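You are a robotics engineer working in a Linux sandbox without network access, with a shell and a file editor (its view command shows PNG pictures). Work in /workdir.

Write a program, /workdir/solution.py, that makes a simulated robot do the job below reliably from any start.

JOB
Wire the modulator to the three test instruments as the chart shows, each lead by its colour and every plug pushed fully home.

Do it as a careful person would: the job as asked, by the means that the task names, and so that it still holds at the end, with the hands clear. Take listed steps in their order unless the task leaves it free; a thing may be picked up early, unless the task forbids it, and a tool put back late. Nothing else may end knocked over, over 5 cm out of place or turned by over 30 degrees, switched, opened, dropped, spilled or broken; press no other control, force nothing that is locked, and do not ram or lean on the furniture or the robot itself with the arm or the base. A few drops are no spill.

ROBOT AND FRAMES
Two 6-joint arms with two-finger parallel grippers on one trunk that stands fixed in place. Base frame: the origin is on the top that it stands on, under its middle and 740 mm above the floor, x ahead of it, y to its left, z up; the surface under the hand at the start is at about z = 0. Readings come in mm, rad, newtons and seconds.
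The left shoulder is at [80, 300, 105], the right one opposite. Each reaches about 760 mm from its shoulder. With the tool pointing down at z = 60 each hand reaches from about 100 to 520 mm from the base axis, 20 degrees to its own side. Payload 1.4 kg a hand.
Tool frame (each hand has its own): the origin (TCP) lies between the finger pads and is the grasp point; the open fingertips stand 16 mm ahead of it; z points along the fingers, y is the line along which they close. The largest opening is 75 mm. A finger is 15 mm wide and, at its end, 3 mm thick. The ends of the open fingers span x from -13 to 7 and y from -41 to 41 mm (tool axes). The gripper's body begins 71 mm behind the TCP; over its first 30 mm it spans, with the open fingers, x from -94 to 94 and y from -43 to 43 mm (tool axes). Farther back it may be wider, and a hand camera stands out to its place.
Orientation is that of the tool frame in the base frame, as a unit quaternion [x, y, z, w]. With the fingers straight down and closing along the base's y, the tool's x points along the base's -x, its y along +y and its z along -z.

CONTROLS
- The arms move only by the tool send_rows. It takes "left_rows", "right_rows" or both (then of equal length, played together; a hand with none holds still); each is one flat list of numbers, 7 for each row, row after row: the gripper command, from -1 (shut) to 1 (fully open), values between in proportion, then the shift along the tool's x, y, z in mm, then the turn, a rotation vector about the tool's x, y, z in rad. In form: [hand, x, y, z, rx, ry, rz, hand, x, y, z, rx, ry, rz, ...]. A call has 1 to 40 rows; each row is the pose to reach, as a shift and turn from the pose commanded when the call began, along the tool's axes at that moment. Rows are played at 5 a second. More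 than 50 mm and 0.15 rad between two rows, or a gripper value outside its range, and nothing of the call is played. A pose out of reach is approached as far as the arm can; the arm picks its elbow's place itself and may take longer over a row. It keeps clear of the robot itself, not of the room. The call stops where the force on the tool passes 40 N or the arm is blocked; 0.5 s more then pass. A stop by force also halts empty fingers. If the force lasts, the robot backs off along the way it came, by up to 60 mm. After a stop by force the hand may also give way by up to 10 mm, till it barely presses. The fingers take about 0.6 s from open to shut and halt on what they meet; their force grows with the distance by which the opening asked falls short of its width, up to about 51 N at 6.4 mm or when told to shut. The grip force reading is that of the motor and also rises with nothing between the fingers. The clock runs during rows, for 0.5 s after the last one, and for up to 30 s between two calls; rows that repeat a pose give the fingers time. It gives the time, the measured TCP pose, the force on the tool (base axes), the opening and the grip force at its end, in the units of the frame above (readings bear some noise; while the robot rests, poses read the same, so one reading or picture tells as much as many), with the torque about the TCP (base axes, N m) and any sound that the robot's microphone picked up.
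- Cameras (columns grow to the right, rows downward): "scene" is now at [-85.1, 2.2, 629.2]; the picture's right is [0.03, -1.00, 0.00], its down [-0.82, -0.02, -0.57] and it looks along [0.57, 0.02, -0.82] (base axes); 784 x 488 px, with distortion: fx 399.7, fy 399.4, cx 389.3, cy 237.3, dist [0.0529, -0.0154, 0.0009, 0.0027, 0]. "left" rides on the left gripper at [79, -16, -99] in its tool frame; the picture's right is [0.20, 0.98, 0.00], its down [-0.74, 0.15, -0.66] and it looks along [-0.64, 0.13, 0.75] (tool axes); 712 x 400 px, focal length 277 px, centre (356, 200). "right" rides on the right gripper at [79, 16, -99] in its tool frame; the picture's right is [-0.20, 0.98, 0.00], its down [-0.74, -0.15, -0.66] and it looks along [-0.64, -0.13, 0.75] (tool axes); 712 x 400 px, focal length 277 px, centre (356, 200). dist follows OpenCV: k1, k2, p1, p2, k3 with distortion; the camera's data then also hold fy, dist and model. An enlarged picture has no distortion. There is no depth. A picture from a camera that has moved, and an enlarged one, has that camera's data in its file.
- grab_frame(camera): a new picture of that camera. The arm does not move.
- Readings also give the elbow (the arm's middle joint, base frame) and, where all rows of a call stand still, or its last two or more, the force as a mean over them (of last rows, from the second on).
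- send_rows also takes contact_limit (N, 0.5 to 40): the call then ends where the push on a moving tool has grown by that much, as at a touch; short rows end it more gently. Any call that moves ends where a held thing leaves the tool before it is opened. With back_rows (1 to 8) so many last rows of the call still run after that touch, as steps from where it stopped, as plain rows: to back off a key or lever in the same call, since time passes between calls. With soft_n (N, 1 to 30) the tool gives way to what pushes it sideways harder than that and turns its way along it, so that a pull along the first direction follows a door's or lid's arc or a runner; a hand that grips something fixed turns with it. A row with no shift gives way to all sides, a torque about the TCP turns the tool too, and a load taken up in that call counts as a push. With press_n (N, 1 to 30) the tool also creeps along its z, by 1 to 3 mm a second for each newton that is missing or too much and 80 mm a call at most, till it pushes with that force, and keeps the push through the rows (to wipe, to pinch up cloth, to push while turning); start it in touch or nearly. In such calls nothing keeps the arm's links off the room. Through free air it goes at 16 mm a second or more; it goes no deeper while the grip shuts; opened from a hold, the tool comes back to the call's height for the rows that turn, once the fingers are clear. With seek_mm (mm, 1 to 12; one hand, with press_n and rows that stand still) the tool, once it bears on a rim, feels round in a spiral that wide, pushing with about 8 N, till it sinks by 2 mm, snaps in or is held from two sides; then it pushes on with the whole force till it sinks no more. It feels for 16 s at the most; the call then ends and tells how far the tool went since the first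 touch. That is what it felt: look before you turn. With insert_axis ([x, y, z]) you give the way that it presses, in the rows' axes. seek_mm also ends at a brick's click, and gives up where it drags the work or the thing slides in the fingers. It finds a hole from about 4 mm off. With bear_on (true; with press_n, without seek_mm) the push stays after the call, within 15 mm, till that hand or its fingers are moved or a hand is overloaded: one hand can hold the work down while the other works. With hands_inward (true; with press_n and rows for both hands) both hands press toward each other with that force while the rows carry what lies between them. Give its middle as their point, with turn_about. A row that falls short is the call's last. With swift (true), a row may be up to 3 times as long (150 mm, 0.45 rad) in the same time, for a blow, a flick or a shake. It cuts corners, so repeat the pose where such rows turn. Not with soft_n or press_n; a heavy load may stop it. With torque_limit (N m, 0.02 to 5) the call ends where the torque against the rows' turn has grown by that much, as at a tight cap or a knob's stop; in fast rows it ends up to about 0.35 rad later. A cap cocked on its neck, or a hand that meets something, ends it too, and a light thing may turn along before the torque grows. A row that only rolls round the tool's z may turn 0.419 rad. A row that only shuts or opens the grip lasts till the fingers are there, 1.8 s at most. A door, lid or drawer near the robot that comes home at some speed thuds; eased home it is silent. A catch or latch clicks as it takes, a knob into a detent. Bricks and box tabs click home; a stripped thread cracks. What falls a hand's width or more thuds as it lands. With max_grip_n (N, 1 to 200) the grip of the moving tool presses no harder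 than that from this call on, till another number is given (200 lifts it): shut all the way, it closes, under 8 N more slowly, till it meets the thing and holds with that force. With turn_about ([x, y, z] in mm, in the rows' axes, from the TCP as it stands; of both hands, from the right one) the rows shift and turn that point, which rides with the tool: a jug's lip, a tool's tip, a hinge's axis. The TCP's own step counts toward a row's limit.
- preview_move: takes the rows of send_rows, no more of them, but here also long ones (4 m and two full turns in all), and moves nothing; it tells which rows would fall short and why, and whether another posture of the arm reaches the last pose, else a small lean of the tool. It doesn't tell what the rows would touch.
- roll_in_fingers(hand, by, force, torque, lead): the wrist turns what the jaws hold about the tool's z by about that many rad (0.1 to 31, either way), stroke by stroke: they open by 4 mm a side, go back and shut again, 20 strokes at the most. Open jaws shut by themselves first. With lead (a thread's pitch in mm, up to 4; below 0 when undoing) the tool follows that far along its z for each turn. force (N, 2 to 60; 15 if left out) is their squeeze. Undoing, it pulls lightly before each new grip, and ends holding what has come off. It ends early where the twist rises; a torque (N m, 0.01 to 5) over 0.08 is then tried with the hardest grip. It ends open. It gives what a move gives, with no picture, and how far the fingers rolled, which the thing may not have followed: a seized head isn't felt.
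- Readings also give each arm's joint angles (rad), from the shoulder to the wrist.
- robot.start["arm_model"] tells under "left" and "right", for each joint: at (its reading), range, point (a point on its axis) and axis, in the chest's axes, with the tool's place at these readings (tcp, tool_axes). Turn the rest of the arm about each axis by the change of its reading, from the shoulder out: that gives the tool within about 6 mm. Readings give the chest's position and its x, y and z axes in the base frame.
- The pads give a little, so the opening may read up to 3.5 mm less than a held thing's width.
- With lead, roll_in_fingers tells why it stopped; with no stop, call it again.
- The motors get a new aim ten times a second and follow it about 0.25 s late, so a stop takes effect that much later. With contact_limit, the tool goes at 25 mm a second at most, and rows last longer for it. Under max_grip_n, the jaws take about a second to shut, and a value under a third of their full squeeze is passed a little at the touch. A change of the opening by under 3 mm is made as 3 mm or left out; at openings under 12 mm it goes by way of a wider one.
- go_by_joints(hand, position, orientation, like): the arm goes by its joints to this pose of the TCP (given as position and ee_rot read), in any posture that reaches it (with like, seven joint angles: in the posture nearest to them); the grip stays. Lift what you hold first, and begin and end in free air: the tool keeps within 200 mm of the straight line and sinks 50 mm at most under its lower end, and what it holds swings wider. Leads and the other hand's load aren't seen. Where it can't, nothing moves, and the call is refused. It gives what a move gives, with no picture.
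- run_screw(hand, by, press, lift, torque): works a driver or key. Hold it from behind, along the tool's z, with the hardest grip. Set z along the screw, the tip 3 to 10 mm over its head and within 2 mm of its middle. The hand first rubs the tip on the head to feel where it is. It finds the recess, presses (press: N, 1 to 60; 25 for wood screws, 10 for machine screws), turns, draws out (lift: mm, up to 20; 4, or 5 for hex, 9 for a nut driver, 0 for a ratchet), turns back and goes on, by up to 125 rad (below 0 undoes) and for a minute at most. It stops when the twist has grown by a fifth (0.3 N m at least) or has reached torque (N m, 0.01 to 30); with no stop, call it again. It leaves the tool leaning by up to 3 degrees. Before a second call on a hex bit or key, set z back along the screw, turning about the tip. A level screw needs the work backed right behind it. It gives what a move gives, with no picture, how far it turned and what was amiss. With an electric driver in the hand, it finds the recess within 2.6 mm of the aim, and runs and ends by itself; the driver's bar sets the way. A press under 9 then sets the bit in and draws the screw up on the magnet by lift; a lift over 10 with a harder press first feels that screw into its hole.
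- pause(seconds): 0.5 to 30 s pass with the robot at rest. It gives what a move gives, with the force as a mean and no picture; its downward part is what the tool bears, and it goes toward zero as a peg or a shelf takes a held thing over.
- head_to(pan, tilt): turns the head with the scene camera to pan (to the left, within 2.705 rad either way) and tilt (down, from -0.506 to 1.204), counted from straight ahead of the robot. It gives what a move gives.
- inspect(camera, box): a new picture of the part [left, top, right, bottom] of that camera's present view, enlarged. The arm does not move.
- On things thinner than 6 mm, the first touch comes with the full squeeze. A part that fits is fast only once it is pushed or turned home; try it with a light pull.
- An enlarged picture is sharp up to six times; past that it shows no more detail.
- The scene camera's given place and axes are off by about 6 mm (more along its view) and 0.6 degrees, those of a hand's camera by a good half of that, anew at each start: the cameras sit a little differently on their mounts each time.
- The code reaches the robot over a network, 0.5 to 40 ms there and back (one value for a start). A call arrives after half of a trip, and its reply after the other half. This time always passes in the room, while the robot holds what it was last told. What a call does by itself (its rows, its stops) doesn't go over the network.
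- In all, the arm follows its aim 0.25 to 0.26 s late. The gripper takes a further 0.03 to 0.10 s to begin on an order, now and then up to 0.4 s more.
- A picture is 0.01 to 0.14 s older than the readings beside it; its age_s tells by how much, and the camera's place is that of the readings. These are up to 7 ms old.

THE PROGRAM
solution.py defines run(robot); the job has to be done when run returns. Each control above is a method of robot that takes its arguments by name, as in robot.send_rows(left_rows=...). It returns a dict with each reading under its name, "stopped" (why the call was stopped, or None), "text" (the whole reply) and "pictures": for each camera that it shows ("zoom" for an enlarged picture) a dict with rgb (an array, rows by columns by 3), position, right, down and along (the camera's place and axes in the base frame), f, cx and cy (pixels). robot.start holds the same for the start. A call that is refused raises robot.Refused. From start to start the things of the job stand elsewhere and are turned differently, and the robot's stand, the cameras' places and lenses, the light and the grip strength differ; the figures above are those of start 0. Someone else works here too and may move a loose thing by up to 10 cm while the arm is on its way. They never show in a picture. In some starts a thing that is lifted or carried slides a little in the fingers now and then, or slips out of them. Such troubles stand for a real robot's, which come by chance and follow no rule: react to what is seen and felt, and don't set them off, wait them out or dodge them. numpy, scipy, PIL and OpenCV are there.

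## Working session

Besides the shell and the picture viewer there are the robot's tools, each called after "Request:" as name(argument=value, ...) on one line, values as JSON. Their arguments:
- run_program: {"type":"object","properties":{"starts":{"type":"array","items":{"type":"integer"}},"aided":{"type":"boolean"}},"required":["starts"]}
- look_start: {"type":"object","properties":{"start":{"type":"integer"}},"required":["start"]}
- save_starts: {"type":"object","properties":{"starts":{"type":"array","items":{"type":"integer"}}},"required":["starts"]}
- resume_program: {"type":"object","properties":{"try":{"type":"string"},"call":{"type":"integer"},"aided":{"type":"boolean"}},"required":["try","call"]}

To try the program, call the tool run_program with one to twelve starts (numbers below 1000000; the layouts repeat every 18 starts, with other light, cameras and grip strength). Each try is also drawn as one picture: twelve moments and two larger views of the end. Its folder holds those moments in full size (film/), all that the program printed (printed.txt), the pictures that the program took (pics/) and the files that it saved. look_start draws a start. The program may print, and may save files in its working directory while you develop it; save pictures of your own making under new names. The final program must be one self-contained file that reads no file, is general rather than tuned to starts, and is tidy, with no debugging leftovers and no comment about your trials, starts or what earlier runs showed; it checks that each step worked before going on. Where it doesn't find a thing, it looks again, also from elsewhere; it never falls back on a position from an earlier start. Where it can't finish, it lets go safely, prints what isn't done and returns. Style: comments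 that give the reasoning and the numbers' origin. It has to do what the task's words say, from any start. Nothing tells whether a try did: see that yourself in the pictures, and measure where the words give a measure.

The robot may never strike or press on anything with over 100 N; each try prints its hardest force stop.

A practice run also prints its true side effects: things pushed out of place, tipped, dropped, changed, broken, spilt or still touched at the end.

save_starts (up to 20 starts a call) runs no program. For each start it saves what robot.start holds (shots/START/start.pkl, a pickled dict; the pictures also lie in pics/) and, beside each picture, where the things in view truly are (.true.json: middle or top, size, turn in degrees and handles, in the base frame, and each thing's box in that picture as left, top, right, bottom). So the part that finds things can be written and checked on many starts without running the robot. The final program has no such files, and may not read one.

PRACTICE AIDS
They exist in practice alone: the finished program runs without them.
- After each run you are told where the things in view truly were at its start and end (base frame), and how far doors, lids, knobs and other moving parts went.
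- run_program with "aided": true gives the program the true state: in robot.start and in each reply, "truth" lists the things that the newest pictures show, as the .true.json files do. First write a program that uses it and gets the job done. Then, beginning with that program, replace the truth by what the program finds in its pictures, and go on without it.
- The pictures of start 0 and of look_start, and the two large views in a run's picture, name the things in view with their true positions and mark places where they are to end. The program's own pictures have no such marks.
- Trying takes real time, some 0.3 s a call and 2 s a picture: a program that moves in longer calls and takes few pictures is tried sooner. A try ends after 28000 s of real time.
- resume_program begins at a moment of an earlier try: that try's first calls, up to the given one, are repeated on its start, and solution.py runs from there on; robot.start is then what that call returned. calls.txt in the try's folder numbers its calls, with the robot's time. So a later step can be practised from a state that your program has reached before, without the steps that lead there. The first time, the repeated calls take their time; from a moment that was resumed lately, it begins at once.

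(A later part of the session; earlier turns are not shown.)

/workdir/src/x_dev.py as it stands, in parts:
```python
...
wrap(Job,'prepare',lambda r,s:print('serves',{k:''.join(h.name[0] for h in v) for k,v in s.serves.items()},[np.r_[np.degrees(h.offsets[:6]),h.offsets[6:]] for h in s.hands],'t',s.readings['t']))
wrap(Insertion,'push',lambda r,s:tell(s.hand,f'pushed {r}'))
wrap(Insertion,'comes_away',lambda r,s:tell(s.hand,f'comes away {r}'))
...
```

```bash
cd /workdir && sed -i "s/wrap(Insertion,'push',lambda r,s:/wrap(Insertion,'push',lambda r,s,*a:/" src/x_dev.py && sed -n '/== move red.*# 558/,/== move red.*# 765/p' runs/029_start30/out.txt | grep -v "^loose\|cpu\|^seats" | sed 's/  */ /g;s/\[ /[/g' | cut -c1-100 | awk '/sight/{n++; if(n%1==0)print; next}{print}' | head -120
```

```text
== move red 1.0 right [229.2 -64.3 7. ] [0. 0. 66.1] -> 4 # 558 t 587.6
 find [3.8 2.9 -0.1] [0.3 -1.5 2. ] 0.87 # 560
 find [-1.3 1.3 0.6] [-0.1 1.9 -0.2] 0.78 # 562
 picked [2.5 3.7 0.5] [0. 0. 1.8] 12.8 [-2.1 -4.2 5.5]
 held [-2. 0. -0.6] [-0.2 -0.3 0.2] 0.61 # 567
 measured NONE
 held [-2. 0.1 -0.6] [-0.3 -0.2 0.2] 0.67 # 569
 measured NONE
 held [-2. 0. -0.6] [0.1 -0.2 0.1] 0.67 # 571
 measured NONE
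 sight [-19.1 -0.4 -2.2] [-0.1 0.7 0.2] F [-1.4 -1.8 -0.4] # 573
 sight [-10.9 -1.6 -1.2] [-0.2 0.2 -0.3] F [-2. -1.9 -1.2] # 575
 sight [-6. -0.3 0.5] [-0. -0.2 0.1] F [-0.1 0.6 -1.2] # 577
 sight [-3.1 -0.4 1.7] [-0. -0.4 0.1] F [-2.4 -3.3 -0.3] # 579
 sight [0.6 0.5 1.1] [-0.1 -0.2 -0. ] F [-1.9 -1.8 -1.1] # 581
 sight [1.6 0.1 0.6] [0.1 0.2 0.1] F [-5.6 -2.2 1.6] # 583
 sight [2.2 0.1 0.4] [-0.2 0.6 0.4] F [-5.8 -2.2 6.8] # 585
 sight [2.6 0.2 0.2] [-0.4 0.7 0.4] F [-10.1 -4.2 8.6] # 587
 push [2.6 0.2 0.2] [-0.4 0.7 0.4] F [-10.1 -4.2 8.6] # 587
 push [5.7 -0.1 1.5] [-0.4 -0. -0.1] F [-9.8 -4.5 5.4] # 588
 push [7.9 -1. 1.8] [-0.3 -0.6 -0.1] F [-15.2 1.2 9.3] # 589
 push [10.9 -1.8 2.1] [-0.2 -0.6 -0.3] F [-22.2 -3.9 7.2] # 590
 push [12. -2.3 1.9] [-0.5 0.1 0.2] F [-24.9 -4.4 8.7] # 591
 push [12.8 -2.6 1.6] [-0.9 0.2 0.3] F [-28.2 -6.5 8.7] # 592
 push [13.9 -3.1 1.4] [-0.9 -0. 0.4] F [-30.8 -4.4 10.8] # 593
 pushed False [14.9 -3.7 2. ] [-1.2 -0.4 0.5] F [-33.8 -1.7 11.7] # 594
 push [6.8 1.8 -0.2] [0.2 0.8 0.5] F [0.7 2.2 -1.4] # 595
 push [4.8 2.8 -0.3] [0.2 0.2 0.2] F [4.3 2.5 -2.4] # 596
 push [3.5 3.8 -0.6] [0.8 -0.2 0.3] F [9.6 4.8 -3.7] # 597
 comes away True [-14.3 -4.7 -10.4] [-1. 4.5 1.3] F [1.9 1.3 0.4] # 598
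 INSERTED False [-17.2 1.4 1.8] [-0.1 0.2 0.3] F [1.7 2.9 0.7] # 599
 held [-2.7 -0.1 1. ] [-0.2 -4.1 -0.1] 0.67 # 601
 measured [-2.7 -0.1 1. ] [0. -4.1 0. ] True
 sight [-18. -2.2 -1.7] [-0.1 0. -0.2] F [-2.8 -2.3 0.1] # 603
 sight [-9.9 -0.9 0.5] [-0.2 -0.2 -0.3] F [-2.1 -3. -1.1] # 605
 sight [-7. -0.7 -0.1] [0.1 0. 0. ] F [0. 1.7 0.4] # 607
 sight [-4.1 0.1 0.8] [0.2 0. 0. ] F [-2.8 -2.3 -0.6] # 609
 sight [-1.3 0.4 -0.4] [-0.2 0.3 -0.1] F [-2.4 -2.9 -1.6] # 611
 sight [-0.5 0.1 -0.8] [-0.4 0.7 0.5] F [-1.6 0.7 1.8] # 613
 sight [-0.2 0.1 -0.8] [-0.1 0.5 0.4] F [-2. 2.4 2.1] # 615
 push [-0.2 0.1 -0.8] [-0.1 0.5 0.4] F [-2. 2.4 2.1] # 615
 push [1.9 0. -0.4] [-0.2 0.3 0.2] F [-4.2 0. 1.7] # 616
 push [4.5 -0.8 0. ] [-0.2 -0.3 -0.1] F [-8.3 2.6 1.5] # 617
 push [6.7 -1.1 0.5] [-0.5 -0.3 -0. ] F [-15.4 -1.6 -0.2] # 618
 push [9.2 -2. 0.7] [-0.6 -0.4 0.3] F [-19.6 -2.7 2.6] # 619
 push [10.8 -2.2 1.2] [-0.6 -0.3 0.4] F [-18.9 5. 2. ] # 620
 pushed False [12.1 -3. 1.5] [-0.9 -0.2 0.2] F [-31.3 -3.9 2.4] # 621
 push [5.4 0.9 -1.3] [-0.8 1. 0.6] F [-3.7 -4.5 1.6] # 622
 push [3.1 2.4 -1.5] [0.1 0.4 0.5] F [1.2 2.6 2.3] # 623
 push [1. 3.5 -1.6] [0.9 0.1 0.2] F [6.7 2.9 0.9] # 624
 comes away True [-19.1 -5. -11. ] [-1. 5.2 1.4] F [0.3 -1.2 -0.3] # 625
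 INSERTED False [-17.4 2.9 -1.2] [-0.2 0.3 0.7] F [1.1 2. -0.2] # 626
 held [-2.7 -0.1 1.1] [-0.3 -4.4 -0.1] 0.68 # 628
 measured [-2.7 -0.1 1.1] [0. -4.4 0. ] True
 sight [-16.5 -2.6 -0.7] [-0. -0. -0.1] F [-2.1 -1.7 -0.4] # 630
 sight [-10.5 -0.1 0.4] [-0.1 0. -0.1] F [-1.5 -1.7 -1. ] # 632
 sight [-7.3 -0.4 0.5] [-0.2 0.2 -0.1] F [-2.3 -2.4 -0.3] # 634
 sight [-4.7 -0.1 0.1] [-0.2 0.1 -0.1] F [-2.5 -3. -0.5] # 636
 sight [-1.5 0.4 0.7] [-0. -0.1 0.2] F [-1.4 -0.8 0.1] # 638
 sight [-1.3 0.2 0.8] [-0.2 0.3 0.6] F [-6.1 -1.7 2.6] # 640
 sight [-1. 0.1 0.4] [-0.3 0.6 0.5] F [-7.4 1.3 11. ] # 642
 push [-1. 0.1 0.4] [-0.3 0.6 0.5] F [-7.4 1.3 11. ] # 642
 push [1.8 0. 1. ] [-0.1 -0.1 -0.1] F [-10.5 -3.2 7.3] # 643
 push [4.7 -0.6 2. ] [0. -0.7 -0.3] F [-11.2 1.7 7.4] # 644
 push [7.4 -1.5 2.1] [-0.3 -0.1 0.2] F [-18. -3.2 3.9] # 645
 push [8.7 -1.7 2.8] [-0.6 -0.1 0.1] F [-18.3 1.1 9.6] # 646
 push [10. -2.5 2.9] [-0.6 -0.3 0.2] F [-24.8 -0.4 8.8] # 647
 pushed False [11.3 -3.1 2.8] [-0.8 -0.4 0.3] F [-32.9 -6.1 11.6] # 648
 push [5.2 0.9 1. ] [-0.3 0.3 0.9] F [-2.7 -1.8 5.8] # 649
 push [2.7 2.6 0.6] [0.4 -0.1 0.2] F [0.1 0.5 6.3] # 650
 push [1.4 3.4 -0.1] [0.8 -0.2 0.3] F [2.2 1.8 6.7] # 651
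 comes away False [-0.5 2.6 -0.8] [0.6 0.3 0.1] F [5.4 0.3 5.9] # 652
 push [4.6 0.5 1.1] [-0.3 0.6 0.5] F [-4.5 2.5 6.4] # 653
 push [5.2 0.4 1.6] [-0.4 0.1 0.4] F [-6.1 -4.4 2.4] # 654
 push [6. -0.3 2.1] [-0.2 -0.2 0.1] F [-10.1 -1.2 2.2] # 655
 push [7.4 -1.1 2.5] [-0.4 -0.5 0.2] F [-14.2 1.7 5.7] # 656
 push [9. -1.5 2.8] [-0.5 -0.5 0. ] F [-21.4 -3.7 3.2] # 657
 push [10.4 -2.6 3.1] [-0.7 -0.6 -0. ] F [-25.1 -2.5 5.6] # 658
 push [11.3 -2.6 3.2] [-1. 0.1 -0. ] F [-29.6 -5.1 4.7] # 659
 pushed False [12.3 -3.3 3.6] [-0.9 -0.3 0.5] F [-35.1 -4. 8. ] # 660
 push [4.6 1.4 1. ] [-0.1 0.6 0.7] F [-2.2 -1.6 4.4] # 661
 push [2.5 2.6 0.3] [0.1 -0.2 0.6] F [-0.1 -1.1 6.3] # 662
 push [1.2 3.2 -0.5] [0.6 -0.1 0.2] F [0.7 -3. 6.8] # 663
 comes away False [-0.5 2.8 -0.8] [0.7 0.2 0.2] F [5.5 1.6 4.3] # 664
 push [4.5 0.6 0.8] [-0.3 0.1 0.5] F [-5.3 0.9 7.8] # 665
 push [5.3 0.1 1.3] [-0.4 0.1 0.4] F [-6.8 1.6 6.7] # 666
 push [6.4 -0.2 1.7] [-0.3 0.1 0.2] F [-9.7 0.9 6.4] # 667
 push [7.7 -1.1 2.4] [-0.4 -0. -0.1] F [-17.6 -4.8 2. ] # 668
 push [8.9 -1.7 2.7] [-0.5 -0.3 0.1] F [-20. -1.8 5.4] # 669
 push [10.1 -2.1 2.8] [-0.9 -0.3 0.1] F [-25.8 -5.9 6.1] # 670
 push [11. -2.6 2.9] [-0.9 -0.3 0.6] F [-29.3 -4. 10.6] # 671
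 pushed False [3.4 -0.1 0.7] [-0.4 2.1 1.7] F [-4.1 1. 5.7] # 673
 push [3.2 0.2 0.9] [-0.2 -0.8 0.2] F [-2.8 2.2 5.8] # 674
 push [2.4 0.6 0.4] [0.2 -0.8 -0.4] F [-2.5 0.1 3.9] # 675
 push [-0.6 2.6 0.1] [0.4 -0.2 -0. ] F [0.6 -1.3 1.1] # 676
 comes away True [-18.8 -5.5 -11.4] [-1.4 4.5 1. ] F [-0.4 -3.3 -0.1] # 677
 INSERTED False [-10. -0.5 0.7] [-0.6 -2.1 -0.5] F [0.6 1.5 -0.5] # 678
The red plug: the plug does not go in
 open [224.6 -74.2 20.7] [-179.3 40.8 -112. ] F [0. -1.8 5. ] # 681
== move red 0.95 left [239.7 -64.4 7. ] [0. 0. 18.5] -> 4 # 691 t 736.1
 find [2. 0.3 0. ] [8.5 3.3 -2.1] 0.76 # 693
 find [-3.4 0.1 1.5] [-1.1 2.1 0.6] 0.72 # 695
 picked [-1.2 0.6 3. ] [0. 0. -1.2] 13.3 [0.8 1.8 0.3]
 held [-6.2 0.1 0.4] [5.7 5.4 0.2] 0.49 # 700
 measured [-6.2 0.1 0.4] [0. 5.4 0. ] True
 sight [-16.8 -0.1 -2.1] [0.1 0.6 0. ] F [-0.1 -0.6 0.4] # 702
 sight [-10.4 0.2 -0.8] [-0.1 0.1 -0.1] F [-1.5 -1.2 1. ] # 704
 sight [-6.3 1.5 -0.1] [-0. -0.3 -0. ] F [-2.6 2.7 -0.8] # 706
 sight [-4.5 -1.9 1.8] [-0. -0.3 0. ] F [-2.6 2.5 -1.2] # 708
 sight [-5.3 0.7 -1.4] [0.4 0.1 0. ] F [0.7 -2. -0.6] # 710
 sight [-4.4 0.6 -0.8] [0.2 0.1 0.1] F [-1.2 0.1 -1.7] # 712
 sight [-2.8 -0.3 0.4] [-0. 0.3 0.1] F [-0.3 -2.3 0.7] # 714
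 sight [-2.2 -0.3 0.3] [0. 0.2 -0.1] F [-2.9 -2.5 1.6] # 716
 sight [-1.5 -0.3 0.2] [0.1 0.5 -0.4] F [-6.8 1.9 2. ] # 718
 push [-1.5 -0.3 0.2] [0.1 0.5 -0.4] F [-6.8 1.9 2. ] # 718
 push [0.9 0. 0.7] [-0. -0.1 -0.4] F [-8.4 -1.6 3.4] # 719
 push [3.1 0.3 1.1] [-0.2 -0.2 -0.1] F [-12. 4.3 -0.1] # 720
 push [4.7 0.8 1.8] [-0.1 0. 0.2] F [-15.7 2.3 0.2] # 721
 push [6.9 1.4 1.9] [0.3 -0.2 0.3] F [-17.3 -3.9 4.2] # 722
 push [9.3 2.3 2.1] [0.5 -0.4 -0. ] F [-23.8 -3.6 4.7] # 723
```

```bash
cd /workdir && ls && ls src runs | tail -60 && wc -l src/*.py && cat build.sh
```

```text
ba.pkl
ba.py
ba2.py
brief.sh
build.sh
cal.py
dev.py
ed.py
fing.py
kin.py
mont.py
mv.sh
pics
runs
see.py
shots
sights.pkl
solution.py
src
src_024
src_025
start0
t_all.py
t_c2.py
t_chk.py
t_col.py
t_e.py
t_find.py
t_find2.py
t_h.py
t_held.py
t_ins.py
t_k.py
t_lib.py
t_mesh.py
t_o.py
t_p2.py
t_p3.py
t_p4.py
t_p5.py
t_p6.py
t_p7.py
t_plan.py
t_plug.py
t_q.py
t_row.py
t_rows.py
t_s.py
t_s2.py
t_s3.py
t_s4.py
t_s5.py
t_seat.py
t_seat0.py
t_sur.py
t_sur2.py
t_top.py
t_y.py
views.pkl
022_start1
022_start12
022_start4
022_start9
023_start10
023_start11
023_start5
023_start6
023_start8
024_start11
024_start12
024_start6
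024_start9
025_start12
025_start3
025_start4
025_start9
026_start13
026_start14
026_start15
026_start16
026_start17
026_start3
026_start4
026_start9
027_start17
028_start17
029_start18
029_start19
029_start20
029_start23
029_start24
029_start25
029_start26
029_start27
029_start28
029_start29
029_start30
029_start34

src:
a_base.py
b_row.py
c_plug.py
d_arm.py
e_insert.py
e_survey.py
f_job.py
x_common.py
x_dev.py
x_dev2.py
x_devtools.py
x_exp1.py
x_exp2.py
x_exp3.py
x_exp4.py
x_exp5.py
x_exp6.py
x_exp7.py
z_run.py
   210 src/a_base.py
   112 src/b_row.py
    82 src/c_plug.py
   256 src/d_arm.py
    94 src/e_insert.py
   217 src/e_survey.py
   657 src/f_job.py
    37 src/x_common.py
    61 src/x_dev.py
    58 src/x_dev2.py
    27 src/x_devtools.py
    52 src/x_exp1.py
    25 src/x_exp2.py
    13 src/x_exp3.py
    22 src/x_exp4.py
    57 src/x_exp5.py
    13 src/x_exp6.py
    40 src/x_exp7.py
    10 src/z_run.py
  2043 total
#!/bin/bash
cat src/[a-g]_*.py src/x_devtools.py src/$1.py > solution.py
```

```bash
cd /workdir && cat src/f_job.py
```

```text
# ---------------------------------------------------------------- the job

def grasp_pose(lean, flip, x, z):
    """The tool in a plug's frame, with the fingertips' middle at x and their lowest corner at z."""
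    return flat_pose(x, 0, z + FINGER_REAR * np.sin(lean), flip) @ pose(R=leaning(lean)) @ pose((0, 0, -FINGER_END))


def plug_box(k):
    """What a plug in socket k takes up, with its stiff sleeve: near, far, right, left, height."""
    return -45, 0, SOCKET_Y[k] - 8, SOCKET_Y[k] + 8, SOCKET_Z + 8


# For plugging in. The fingers are broad plates: upright they would meet the cases' top edges before
# the plug is home, and leaning much more the hand's camera would meet the mat.
GRASP = grasp_pose(np.radians(40), 0, -19.7, -6.6)
# For laying a plug elsewhere. The tips stay 3 to 5 mm up, above most of a cord that lies beside it.
SHIFTING_GRASPS = [grasp_pose(lean, flip, x, z) for x, z in ((-14, -4), (-9, -2), (-19, -2))
                   for lean in (0.25, 0, 0.6) for flip in (0, np.pi)]
# For pulling a plug out by its cord, which is then treated like a plug's body lying at the same place.
CORD_GRASPS = [grasp_pose(lean, flip, -BODY_LENGTH / 2, -BODY_HALF) for lean in (0.15, 0.5) for flip in (0, np.pi)]
HOVER = 55.0            # the highest place from which the hand's camera still sees the plug
# The held plug is measured here (socket frame): nose down, so that bare mat lies behind its outline.
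CHECKPOINT = pose((-70, 0, -8), turn((0, 0.55, 0)))
RELEASE_OPENING = 26.0  # lets go of the 14 mm body and stays clear of the next plug, 42 mm away
MIN_SLACK = 0.1         # rad: covers the joints' zero errors and sag
MIN_CLEARANCE = 4.0     # what the head's pictures may be off by, against the instruments
CLEAR = 0.45            # open plugs score over 0.6 in a survey, other things under 0.4
HOME = 1.2              # plugs that are home measure within 0.8 mm of it
MAX_MOVES = 40

Plug = namedtuple("Plug", "colour pose clarity")
# To a socket or to a spot; the thing taken may be a piece of cord, and the aim may be to draw another plug along.
Move = namedtuple("Move", "plug hand grasp socket spot by_cord draws", defaults=(None, None, False, False))
# A loose plug and its lead's other loose one (each None if not seen), its traced cord, and the length missing between them.
End = namedtuple("End", "colour plug partner cord unseen")
# Without a move to a socket, the end is to be laid or drawn elsewhere.
Option = namedtuple("Option", "end move draws", defaults=(None, False))


class Job:
    def __init__(self, robot):
        self.robot, self.readings = robot, dict(robot.start)
        self.hands = left, right = [Hand(robot, name, self.readings) for name in ("left", "right")]
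        left.other, right.other = right, left
        self.scene = None       # the scene camera's whole picture
        self.row = None
        self.wiring = None      # colour: its two sockets
        self.serves = {}        # socket: the hands that can push a plug into it
        self.plugged = {}       # socket: colour
        self.proud = {}         # socket: by how much its plug stands out
        self.made = []          # all moves so far
        self.failures = []      # the moves that came to nothing
        self.seen_close = []    # the plugs' poses as the hands' cameras found them

    # ------------------------------------------------------------ getting one's bearings

    def socket(self, k):
        return self.row @ pose((0, SOCKET_Y[k], SOCKET_Z))

    def park(self, hand):
        """High and drawn back, where the arm hides least of the mat."""
        T = flat_pose(290, hand.side * 360, 370, hand.side * 0.28) @ pose(R=leaning(1.1))
        try:
            hand.travel(T, step=45)
        except Setback as setback:
            print(f"Parking the {hand.name} hand: {setback}")
            hand.swing_to(T)

    def turn_head(self, pan, tilt):
        self.readings.update(self.robot.head_to(pan=pan, tilt=tilt))
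        self.scene = View(self.robot.grab_frame(camera="scene")["pictures"]["scene"])

    def enlarge(self, points):
        """A scene picture of these points of the row frame."""
        box = self.scene.box_round(self.scene.project(apply(self.row, points)))
        return View(self.robot.inspect(camera="scene", box=box)["pictures"]["zoom"])

    def sight(self, hand):
        """Find the tool's true pose from the instruments' fronts in its camera."""
        view = hand.look()
        found = track_row(view, inv(view.T) @ self.row, apply(inv(self.row), hand.tool()[:3, 3]))
        if found is not None:
            hand.sighted(self.row @ inv(found) @ inv(hand.mount))
        return found is not None

    def calibrate(self, hand):
        """The camera's place from the fingertips against the mat, then the joints' errors from the row."""
        for y in (190, 130, 70):
            hand.travel(flat_pose(min(self.row[0, 3] - 125, 300), hand.side * y, 130, -hand.side * 0.3) @ pose(R=leaning(0.1)))
            mount, share = fit_mount(hand.look(apply(hand.tool(), (5, 0, 8)), 32), hand.mount, FULL_OPENING)
            if share > 0.45:
                hand.mount = mount
                break
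        for y, yaw in ((170, 0), (60, -0.3), (-40, 0.4), (120, 0.2), (0, 0)):
            T = self.row @ flat_pose(-100, hand.side * y, 80, hand.side * yaw) @ pose(R=leaning(0.6))
            if len(hand.sightings) < 3 and hand.reaches(T):
                hand.go(T)
                self.sight(hand)
        if not hand.sightings:
            raise Setback(f"the {hand.name} camera does not find the instruments")

    def prepare(self):
        for hand in self.hands:
            self.park(hand)
        for pan, tilt in ((0, 0.95), (0.2, 0.85), (-0.2, 0.85), (0, 0.75)):
            self.turn_head(pan, tilt)
            self.row = locate_row(self.scene)
            if self.row is not None:
                self.wiring = read_chart(self.enlarge(chart_plane(*grid((-260, 260), (80, 240)).T)), self.row)
            if self.wiring:
                break
        else:
            raise Setback("the instruments and their chart are not to be seen")
        for hand in self.hands:
            self.calibrate(hand)
            self.park(hand)
        for k in sum(self.wiring.values(), ()):
            self.serves[k] = [hand for hand in self.hands if self.can_serve(hand, k)]

    def surveys(self):
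        """Looks at the mat: from the head, also at its edges if a plug is missing, and at last with the hands."""
        def survey(views, looking=None):
            return Survey(self.row, views, sum((hand.spheres(hand is not looking) for hand in self.hands), [(np.zeros(3), 65)]))

        (near, right), (far, left) = AREA
        views = [self.enlarge(grid((90 - self.row[0, 3], far), sides, (0,))) for sides in ((-470, -30), (-50, 390))]
        seen = survey(views)
        if any(sum(clarity > CLEAR for clarity, _ in seen.plugs(colour)) < len(self.open_sockets(colour)) for colour in COLOURS):
            self.turn_head(0, 1.15)
            seen = survey([self.enlarge(grid((near, far), (y - 240, y + 240), (0,))) for y in (right + 240, left - 240)] + views)
            self.turn_head(0, 0.95)
        yield seen
        for hand in self.hands:
            # From over the middle, towards the foot of the other arm.
            T = flat_pose(240, hand.side * 30, 170, -hand.side * 1.9) @ pose(R=leaning(0))
            if hand.reaches(T):
                hand.travel(T)
                seen = survey([hand.look()], hand)
                self.park(hand)
                yield seen

    def check_seats(self):
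        """A cord that was tugged may have drawn its plug out again, wholly or in part."""
        out = {k: standing_out(self.enlarge([(-10, SOCKET_Y[k], SOCKET_Z)]), self.row, k) for k in self.plugged}
        self.plugged = {k: colour for k, colour in self.plugged.items() if out[k] is not None}
        self.proud = {k: out[k] for k in self.plugged if out[k] > HOME}

    # ------------------------------------------------------------ planning

    def clearance(self, T, opening=30.0, load=np.zeros((0, 3)), boxes=None):
        """How far the hand at T, and these points that it carries, keep off what stands on the bench."""
        if boxes is None:
            boxes = [(0, CASE_DEPTH, right, left, top) for left, right, top in CASES] + BESIDE + [plug_box(k) for k in self.plugged]
        x0, x1, y0, y1, top = np.array(boxes).T
        x, y, z = apply(inv(self.row) @ T, np.r_[hand_points(opening), load]).T[..., None]
        return np.max([x0 - x, x - x1, y0 - y, y - y1, z - top], 0).min()

    def ease(self, hand, G):
        """How well a hand can come down to a grasp G: the joints' slack, or -1."""
        q = hand.chain.solve(G) if self.clearance(G) > MIN_CLEARANCE else None
        return -1.0 if q is None else min(hand.chain.slack(q), hand.chain.slack(hand.chain.solve(shifted(G, (0, 0, HOVER)), q)))

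    def comes_down(self, hand, G):
        """Whether the robot's own body leaves room for a grasp that may turn out 8 mm from G."""
        return hand.reaches(shifted(G, (0, 0, HOVER)), G, *(shifted(G, d) for d in grid((-8, 8), (-8, 8), (0,))))

    def can_serve(self, hand, k):
        S, chain = self.socket(k), hand.chain
        poses = [S @ P @ GRASP for P in (CHECKPOINT, pose((-45, 0, 0)), np.eye(4))]
        postures = [chain.solve(T) for T in poses]
        if postures[-1] is not None:
            postures.append(chain.wound_up(postures[-1], MAX_PUSH * S[:3, 0], S[:3, 3]))
        return min(map(chain.slack, postures)) > MIN_SLACK and hand.reaches(*poses)

    def open_sockets(self, colour):
        return [k for k in self.wiring[colour] if k not in self.plugged]

    def failed(self, plug, by_cord=False):
        """The moves that came to nothing with this plug where it lies now."""
        return [move for move in self.failures
                if move.plug.colour == plug.colour and move.by_cord == by_cord and gap(move.plug.pose @ MIDDLE, plug.pose @ MIDDLE)[0] < 25]

    def draws_made(self, colour):
        return sum(move.draws and move.plug.colour == colour for move in self.made)

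    def idle_moves(self, colour):
        """How often this lead has been shifted since one of its plugs was last taken to a socket."""
        moves = [move for move in self.made[::-1] if move.plug.colour == colour]
        return next((count for count, move in enumerate(moves) if move.socket is not None), len(moves))

    def refined(self, P):
        """A plug that has been seen from close by, and still lies there, is known better from that."""
        return next((Q for Q in self.seen_close[::-1] if gap(P @ MIDDLE, Q @ MIDDLE)[0] < 10 and gap(P, Q)[1] < 0.15), P)

    def loose_plugs(self, survey):
        plugs = []
        for colour in COLOURS:
            found = [Plug(colour, self.refined(P), clarity) for clarity, P in survey.plugs(colour)]
            found = [plug for plug in found if len(self.failed(plug)) < (5 if plug.clarity > CLEAR else 1)]
            plugs += found[:len(self.open_sockets(colour))]
        return plugs

    def loose_end(self, survey, colour, plug, partner):
        """The cord may run out of sight, so it is traced from both ends."""
        other, _ = self.other_end(colour, partner)
        forth, back = (np.zeros(0) if P is None else survey.trace(colour, P) for P in (plug and plug.pose, other))
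        cord, unseen = (forth, 0) if len(forth) >= len(back) else (back[::-1], CORD_LENGTH - STEP * len(back))
        return End(colour, plug, partner, cord, unseen)

    def own_socket(self, end):
        """The ends keep their sides, so that the lead is not twisted."""
        P, partner = end.plug.pose, end.partner
        lies_left = P[1, 3] > partner.pose[1, 3] if partner else np.sin(heading(P)) > 0
        return self.open_sockets(end.colour)[0 if lies_left else -1]

    def slack(self, end):
        """How much nearer to the lead's other loose end this one comes when it is plugged in."""
        if len(self.open_sockets(end.colour)) == 1 or not (end.partner or len(end.cord) > 20):
            return 0.0
        far = self.flat(end.partner.pose)[0] if end.partner else end.cord[-1]
        return abs(self.flat(end.plug.pose)[0] - far) - abs(1j * SOCKET_Y[self.own_socket(end)] - far)

    def direct_moves(self, end):
        """The ways to take a plug from where it lies to a socket, each with its merit."""
        plug, failed = end.plug, self.failed(end.plug)
        if sum(move.socket is not None for move in failed) >= 2:
            return
        for hand in self.hands:
            ease = self.ease(hand, plug.pose @ GRASP)
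            reach = np.linalg.norm(plug.pose[:2, 3] - hand.chain.points[0, :2])     # the nearer hand is the more exact
            for k in self.open_sockets(end.colour):
                if ease > MIN_SLACK and hand in self.serves[k]:
                    merit = min(ease, 0.4) - reach / 1500 - 0.5 * sum(move.hand is hand for move in failed)
                    yield merit - 0.9 * (k != self.own_socket(end)), Move(plug, hand, GRASP, socket=k)

    def flat(self, T):
        """Place and heading in the row frame, each as x + iy."""
        T = inv(self.row) @ T
        return complex(*T[:2, 3]), np.exp(1j * heading(T))

    def lying(self, place, way):
        return self.row @ flat_pose(place.real, place.imag, BODY_HALF, np.angle(way)) @ inv(MIDDLE)

    def other_end(self, colour, partner):
        """The pose of a lead's other plug, or None, and whether it is plugged in."""
        fixed = [self.socket(k) for k in self.wiring[colour] if k in self.plugged]
        return fixed[0] if fixed else partner and partner.pose, bool(fixed)

    def spots(self, survey, end):
        """Bare places from which the plug could go straight to a socket, those that ask least of the cord first."""
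        plug, sockets = end.plug, self.open_sockets(end.colour)
        x, y, yaw = grid(range(-290, -60, 20), range(-275, 276, 25), np.radians(range(-162, 163, 18))).T
        places, ways, (place, way) = x + 1j * y, np.exp(1j * yaw), self.flat(plug.pose @ MIDDLE)
        # The cord is springy: a plug best stays where it is laid if it is swung round the lead's other end.
        other, fixed = self.other_end(end.colour, end.partner)
        anchor = place - CORD_LENGTH * way if other is None else self.flat(other @ pose((-45, 0, 0)))[0]
        chords, chord = places - anchor, place - anchor
        room = survey.at(survey.room, on_mat(places[:, None] + ways[:, None] * (-16, 0, 19), BODY_HALF)).min(1)
        costs = (np.abs(places - place) / 130 + 1.5 * np.abs(np.angle(ways * chord / (way * chords + 1e-9)))
                 + np.maximum(0, abs(chord) - np.abs(chords)) / 100 + np.maximum(0, 28 - room) / 5)
        allowed = (np.abs(places - place) > 35) & (x + self.row[0, 3] > 150)
        if fixed:
            allowed &= np.abs(chords) < max(CORD_LENGTH - 50, abs(chord))
        # The cord may still turn the plug when it is let go; where it has done so before, more is allowed for.
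< truncated lines 267-384 >
...1])[:len(sockets)]:
                ends.append(self.loose_end(survey, colour, plug, partner))
                ranks.append(-6.0 * (self.border(colour) < np.inf) - 3.0 * (len(sockets) == 1) + SOCKET_Y[sockets[0]] / 300)
                if plug and len(sockets) == 2:
                    # Plugs near the fronts go first, before a cord from a socket comes to lie on them,
                    # and so does the end that leaves less slack, which would bulge out over other leads.
                    ranks[-1] += self.flat(plug.pose)[0].real / 200 - max(0, self.slack(ends[-1])) / 150
        for i, (end, rank) in enumerate(zip(ends, list(ranks))):
            for other, along in survey.lying_over(end.colour, end.cord).items():
                # A loose lead on this one would be hooked, so it goes first; close to the plug, it takes this one's turn.
                upper = [(abs(self.flat(above.plug.pose)[0] - end.cord[0]), k) for k, above in enumerate(ends) if above.colour == other and above.plug]
                close = bool(upper) and len(self.open_sockets(other)) == 2 and end.unseen + along[0] < 50
                ranks[i] -= 0.8 * bool(self.open_sockets(other)) + close
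                if close:
                    ranks[min(upper)[1]] = max(ranks[min(upper)[1]], rank)
        return list(zip(ranks, ends))

    def options(self, survey):
        """Each thing that could be done next, with its merit."""
        ranked = self.ranked_ends(survey)
        # The loose plugs to which a plug in each open socket would bar the way.
        bars = {k: [end for _, end in ranked if end.plug and self.clearance(end.plug.pose @ GRASP, boxes=[plug_box(k)]) < 10]
                for k in self.serves if k not in self.plugged}
        for merit, end in ranked:
            colour, plug, _, cord, _ = end
            idle = 0.4 * self.idle_moves(colour)
            if len(cord) > 4:
                in_the_way = cord[0].imag > cord[-1].imag and any((cord.imag > self.border(colour) + 15) & (cord.real > -235))
                if in_the_way and self.draws_made(colour) < 2:
                    yield 12 + merit, Option(end, draws=True)
                elif self.pinned(survey, end):
                    yield merit - idle, Option(end, draws=True)
                    merit -= 1.0
            if plug is None:
                yield merit - 1.5 - idle, Option(end, draws=True)
                continue
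            merit -= 3 * max(0, 0.7 - plug.clarity) + 0.7 * len(self.failed(plug))
            crowded = 10 * max(0, survey.crowding(colour, plug.pose, apply(GRASP, (0, 0, FINGER_END))[0]) - 0.06)
            early = [k for k, barred in bars.items() if any(other is not end for other in barred)]
            direct = list(self.direct_moves(end))
            for more, move in direct:
                yield merit + more - crowded - 4.0 * (move.socket in early), Option(end, move)
            # A plug whose socket has to wait is shifted only if it is in the way itself.
            waits = any(move.socket in early for _, move in direct) and not any(other is end for barred in bars.values() for other in barred)
            yield merit - 1.4 - idle - 4.0 * waits, Option(end)

    def best_move(self, survey):
        for _, (end, move, draws) in sorted(self.options(survey), key=lambda option: -option[0]):
            if move is None:
                move = not draws and self.transfer(survey, end.plug, self.spots(survey, end)) or self.pull(survey, end)
            elif not self.comes_down(move.hand, end.plug.pose @ GRASP):
                continue
            elif self.slack(end) > 0 and not (end.partner and next(self.holds(survey, end.partner), None)):
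                # The other end would stay out of reach, and is more easily drawn out while this one is still loose.
                move = self.pull(survey, self.loose_end(survey, end.colour, end.partner, end.plug)) or move
            if move:
                return move
        return None

    # ------------------------------------------------------------ picking up and putting down

    def find_plug(self, hand, colour, P, near):
        """The plug's pose from the hand's camera, looked for round P, and more widely if it is not there."""
        for radius, reach, span, enough in ((22, 70, 0.05, 0.55), (30, 90, 0.3, 0.38)) if near else ((34, 80, 0.3, 0.5), (55, 140, 0.7, 0.45)):
            view = hand.look((P @ MIDDLE)[:3, 3], radius)
            C = inv(view.T) @ P
            if span < 0.1:
                guesses = [about_middle(C, (x, 0, 0), (0, pitch, yaw)) for x, pitch, yaw in grid((-5, 0, 5), *[(-span, 0, span)] * 2)]
            else:
                # A twisted cord may keep the body rolled on one of its edges.
                C = inv(view.T) @ laid_flat(P)
                guesses = [about_middle(C, angles=(roll, pitch, yaw)) for yaw in np.linspace(-span, span, 9 if span < 0.5 else 15)
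                           for roll, pitch in ((0, -0.15), (0, 0), (0, 0.15), (-0.4, 0), (0.4, 0), (np.pi / 4, 0))]
            for found, share in fit_plug(view, guesses, C, (0.3, 0.1, 0.3, 10, 10, 4), reach):
                same = near and gap(found @ MIDDLE, C @ MIDDLE)[0] < 9
                if share > enough and abs((view.T @ found @ MIDDLE)[2, 3] - BODY_HALF) < 15 and (same or has_colour(view, found, colour)):
                    return view.T @ found
        raise Setback("the plug is not where it was seen")

    def is_held(self, move):
        """The pads give: the 14 mm body reads about 12.8, or 14.3 over its edges, and the 5 mm cord 1.5 to 3."""
        least, most = (0.8, 7) if move.by_cord else (11.5, 15.5)
        return not move.hand.opening and least < move.hand.reading("grip_width") < most

    def straddle_cord(self, move):
        hand, G = move.hand, move.plug.pose @ move.grasp
        hand.opening = 36.0     # for the errors of the head's picture and of the arm together
        hand.travel(shifted(G, (0, 0, 30)))
        hand.nudge(shifted(G, (0, 0, 8)))
        hand.touch_down(G)
        return move.plug.pose

    def straddle_plug(self, move):
        """Set the fingers round the plug; returns where it lies."""
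        (colour, P, _), hand, grasp = move[:3]
        hand.opening = 30.0
        hand.travel(shifted(P @ grasp, (0, 0, HOVER)))
        P = self.find_plug(hand, colour, P, near=False)
        if self.clearance(laid_flat(P) @ grasp, 23) < 1:
            self.seen_close.append(laid_flat(P))
            raise Setback("there is no room for the fingers")
        hand.nudge(shifted(laid_flat(P) @ grasp, (0, 0, 15)))
        P = laid_flat(self.find_plug(hand, colour, P, near=True))
        # A narrow opening, so that a cord beside the plug stays outside the fingers.
        hand.opening = 23.0
        hand.nudge(shifted(P @ grasp, (0, 0, 5)))
        hand.nudge(P @ grasp)
        return P

    def pick(self, move):
        P = self.straddle_cord(move) if move.by_cord else self.straddle_plug(move)
        move.hand.grip(0.0)
        if not self.is_held(move):
            move.hand.grip(RELEASE_OPENING)
            raise Setback("the fingers did not close on it alone")
        return P

    def carry(self, move, goal):
        """As low as the way allows, so as not to strain the cord."""
        hand, load = move.hand, apply(inv(move.grasp), grid((-40, 0, PIN_LENGTH[move.plug.colour]), (0,), (-9, 7)))
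        for height in (50 if move.by_cord else 70, 100, TRAVEL_HEIGHT + 10):
            if all(self.clearance(T, 14, load) > MIN_CLEARANCE for T in hand.route(hand.tool(), goal, height)):
                break
        # A plug that is drawn along may snag; 18 N is more than the joints' friction shows.
        hand.limits = {"contact_limit": 18} if move.draws else {}
        try:
            hand.travel(goal, height, step=22)
        finally:
            hand.limits = {}
        if not self.is_held(move):
            raise Setback("it has slipped")

    def put_down(self, move, P):
        self.carry(move, shifted(P @ move.grasp, (0, 0, 12)))
        move.hand.nudge(shifted(P @ move.grasp, (0, 0, 4 if move.by_cord else 1)))
        move.hand.grip(RELEASE_OPENING)

    # ------------------------------------------------------------ plugging in

    def measure_held(self, hand):
        """The plug's pose in the tool frame, or None. The fingers fix its y and its yaw."""
        view = hand.look((hand.tool() @ inv(GRASP) @ MIDDLE)[:3, 3], 18)
        C, image = inv(GRASP @ hand.mount), against_mat(view)
        guesses = [about_middle(C, (x, 0, z), (roll, pitch, 0))
                   for x, z, roll, pitch in grid(range(-8, 9, 4), (-4, 0, 4), (0, np.pi / 4), np.linspace(-0.3, 0.3, 9))]
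        for found, share in fit_plug(view, guesses, C, (0.5, 0.1, 0.005, 3, 0.1, 3), 35, lambda C: held_outline(C, hand.mount)):
            # A crease of the body or the gap between the fingers can pass for the outline. Only the true top
            # edge has the mat's hue above it and another below; the cases mirror that hue, but are much darker.
            D, outline = inv(C) @ found, held_outline(found, hand.mount)
            _, y, z = (outline[0] @ D[:3, :3].T).T
            uv, inward = edge_frame(view, found, outline)
            above, below = (pixels_at(image, (uv + d * inward)[(z > 5) & (np.abs(y) < 5)]) for d in (-8, 12))
            edge = (np.ptp(above, axis=1) < 0.06) & (above[:, 1] > -0.8) & (np.ptp(below, axis=1) > 0.09)
            if share > 0.35 and edge.sum() > len(edge) / 2:
                # The pin is round, so only where it points counts.
                return inv(GRASP) @ pose(D[:3, 3], turn((0, -np.arcsin(D[2, 0]), 0)))
        return None

    def plug_in(self, move):
        hand, S = move.hand, self.socket(move.socket)
        held = inv(GRASP)
        self.carry(move, S @ CHECKPOINT @ GRASP)
        # A second and a third try aim a little off, in case the pin is not quite where it is measured.
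        for attempt, aside in enumerate((0, 0.9, -0.9)):
            # A cord on the mat behind the plug spoils the picture; then it is taken from elsewhere.
            for step, (x, y) in enumerate(((0, 0), (-12, 12), (-12, -12))):
                if attempt or step:
                    hand.go(S @ pose((x, y, 0)) @ CHECKPOINT @ GRASP, step=20)
                measured = self.measure_held(hand)
                if measured is not None:
                    held = measured
                    break
            if not self.is_held(move) or self.clearance(S @ inv(held), 14) < 1 or gap(GRASP @ held, np.eye(4))[1] > 0.33:
                raise Setback("the plug sits badly in the fingers")
            insertion = Insertion(hand, S @ pose((0, 0, aside)), held, PIN_LENGTH[move.plug.colour], self.sight)
            insertion.enter()
            if insertion.drive_home():
                return self.leave_plugged(move)
        raise Setback("the plug does not go in")

    def leave_plugged(self, move):
        self.plugged[move.socket] = move.plug.colour
        move.hand.grip(RELEASE_OPENING)
        move.hand.follow([move.hand.command @ pose((0, 0, -45))], step=15)

    def take_in_socket(self, move):
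        hand, G = move.hand, move.plug.pose @ GRASP
        hand.opening = RELEASE_OPENING
        hand.travel(G @ pose((0, 0, -45)))
        for back in (45, 20, 6, 0):
            self.sight(hand)
            hand.nudge(G @ pose((0, 0, -back)))
        hand.grip(0.0)
        if not self.is_held(move):
            hand.grip(RELEASE_OPENING)
            raise Setback("the fingers did not close on it alone")

    def press_again(self, move):
        """Push home a plug that its cord has drawn a little way out."""
        self.take_in_socket(move)
        hand = move.hand
        insertion = Insertion(hand, self.socket(move.socket), inv(hand.tool()) @ move.plug.pose, PIN_LENGTH[move.plug.colour], self.sight)
        insertion.push(20)      # it has passed its snap before, and slides under 12 N
        insertion.relax(insertion.pin)
        self.leave_plugged(move)

    # ------------------------------------------------------------ the whole

    def withdraw(self, move, lay):
        """After a setback: back away from the fronts, and lay a held plug down where it was taken."""
        hand = move.hand
        try:
            ahead = apply(inv(self.row), hand.tool()[:3, 3])[0] + 75
            if lay is not None and ahead > 0:
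                hand.follow([shifted(hand.command, -ahead * self.row[:3, 0])], step=10)
            if lay is not None and self.is_held(move):
                self.put_down(move, lay)
        except Setback as setback:
            print(f"While withdrawing: {setback}")
        if not hand.opening:
            hand.grip(RELEASE_OPENING)

    def make(self, move):
        lay = None
        self.made.append(move)
        try:
            if move.socket in self.plugged:
                self.press_again(move)
            elif move.socket is None:
                lay = self.pick(move)
                self.put_down(move, move.spot)
            else:
                lay = self.pick(move)
                self.plug_in(move)
        except Setback as setback:
            print(f"The {move.plug.colour} {'cord' if move.by_cord else 'plug'}: {setback}")
            self.failures.append(move)
            self.withdraw(move, lay)
        self.park(move.hand)

    def next_move(self):
        """The loose plugs come first, since their cords may still tug at those that are in."""
        self.check_seats()
        if len(self.plugged) < len(self.serves):
            for move in filter(None, map(self.best_move, self.surveys())):
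                return move
        for k, out in self.proud.items():
            plug = Plug(self.plugged[k], self.socket(k) @ pose((-out, 0, 0)), 1.0)
            if sum(gap(move.plug.pose, plug.pose)[0] < 10 for move in self.made) < 2:
                return Move(plug, max(self.serves[k], key=lambda hand: hand.side * plug.pose[1, 3]), GRASP, socket=k)
        return None

    def work(self):
        self.prepare()
        for move in islice(iter(self.next_move, None), MAX_MOVES):
            self.make(move)

    def let_go(self):
        """Open both hands and take them out of the way, as far as that can be done."""
        for hand in self.hands:
            try:
                hand.grip(max(hand.opening, RELEASE_OPENING))
                self.park(hand)
            except Setback as setback:
                print(f"The {hand.name} hand stays where it is: {setback}")

    def report(self):
        if not self.wiring:
            print("Not done: no lead is plugged in.")
        for colour in self.wiring or ():
            missing = [k + 1 for k in self.open_sockets(colour)]
            print(f"Not done: no {colour} plug in socket {missing}, counted from the left." if missing else f"The {colour} lead is in.")
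        for k, out in self.proud.items():
            print(f"Not done: the plug in socket {k + 1} seems to stand out by {out:.1f} mm.")
```

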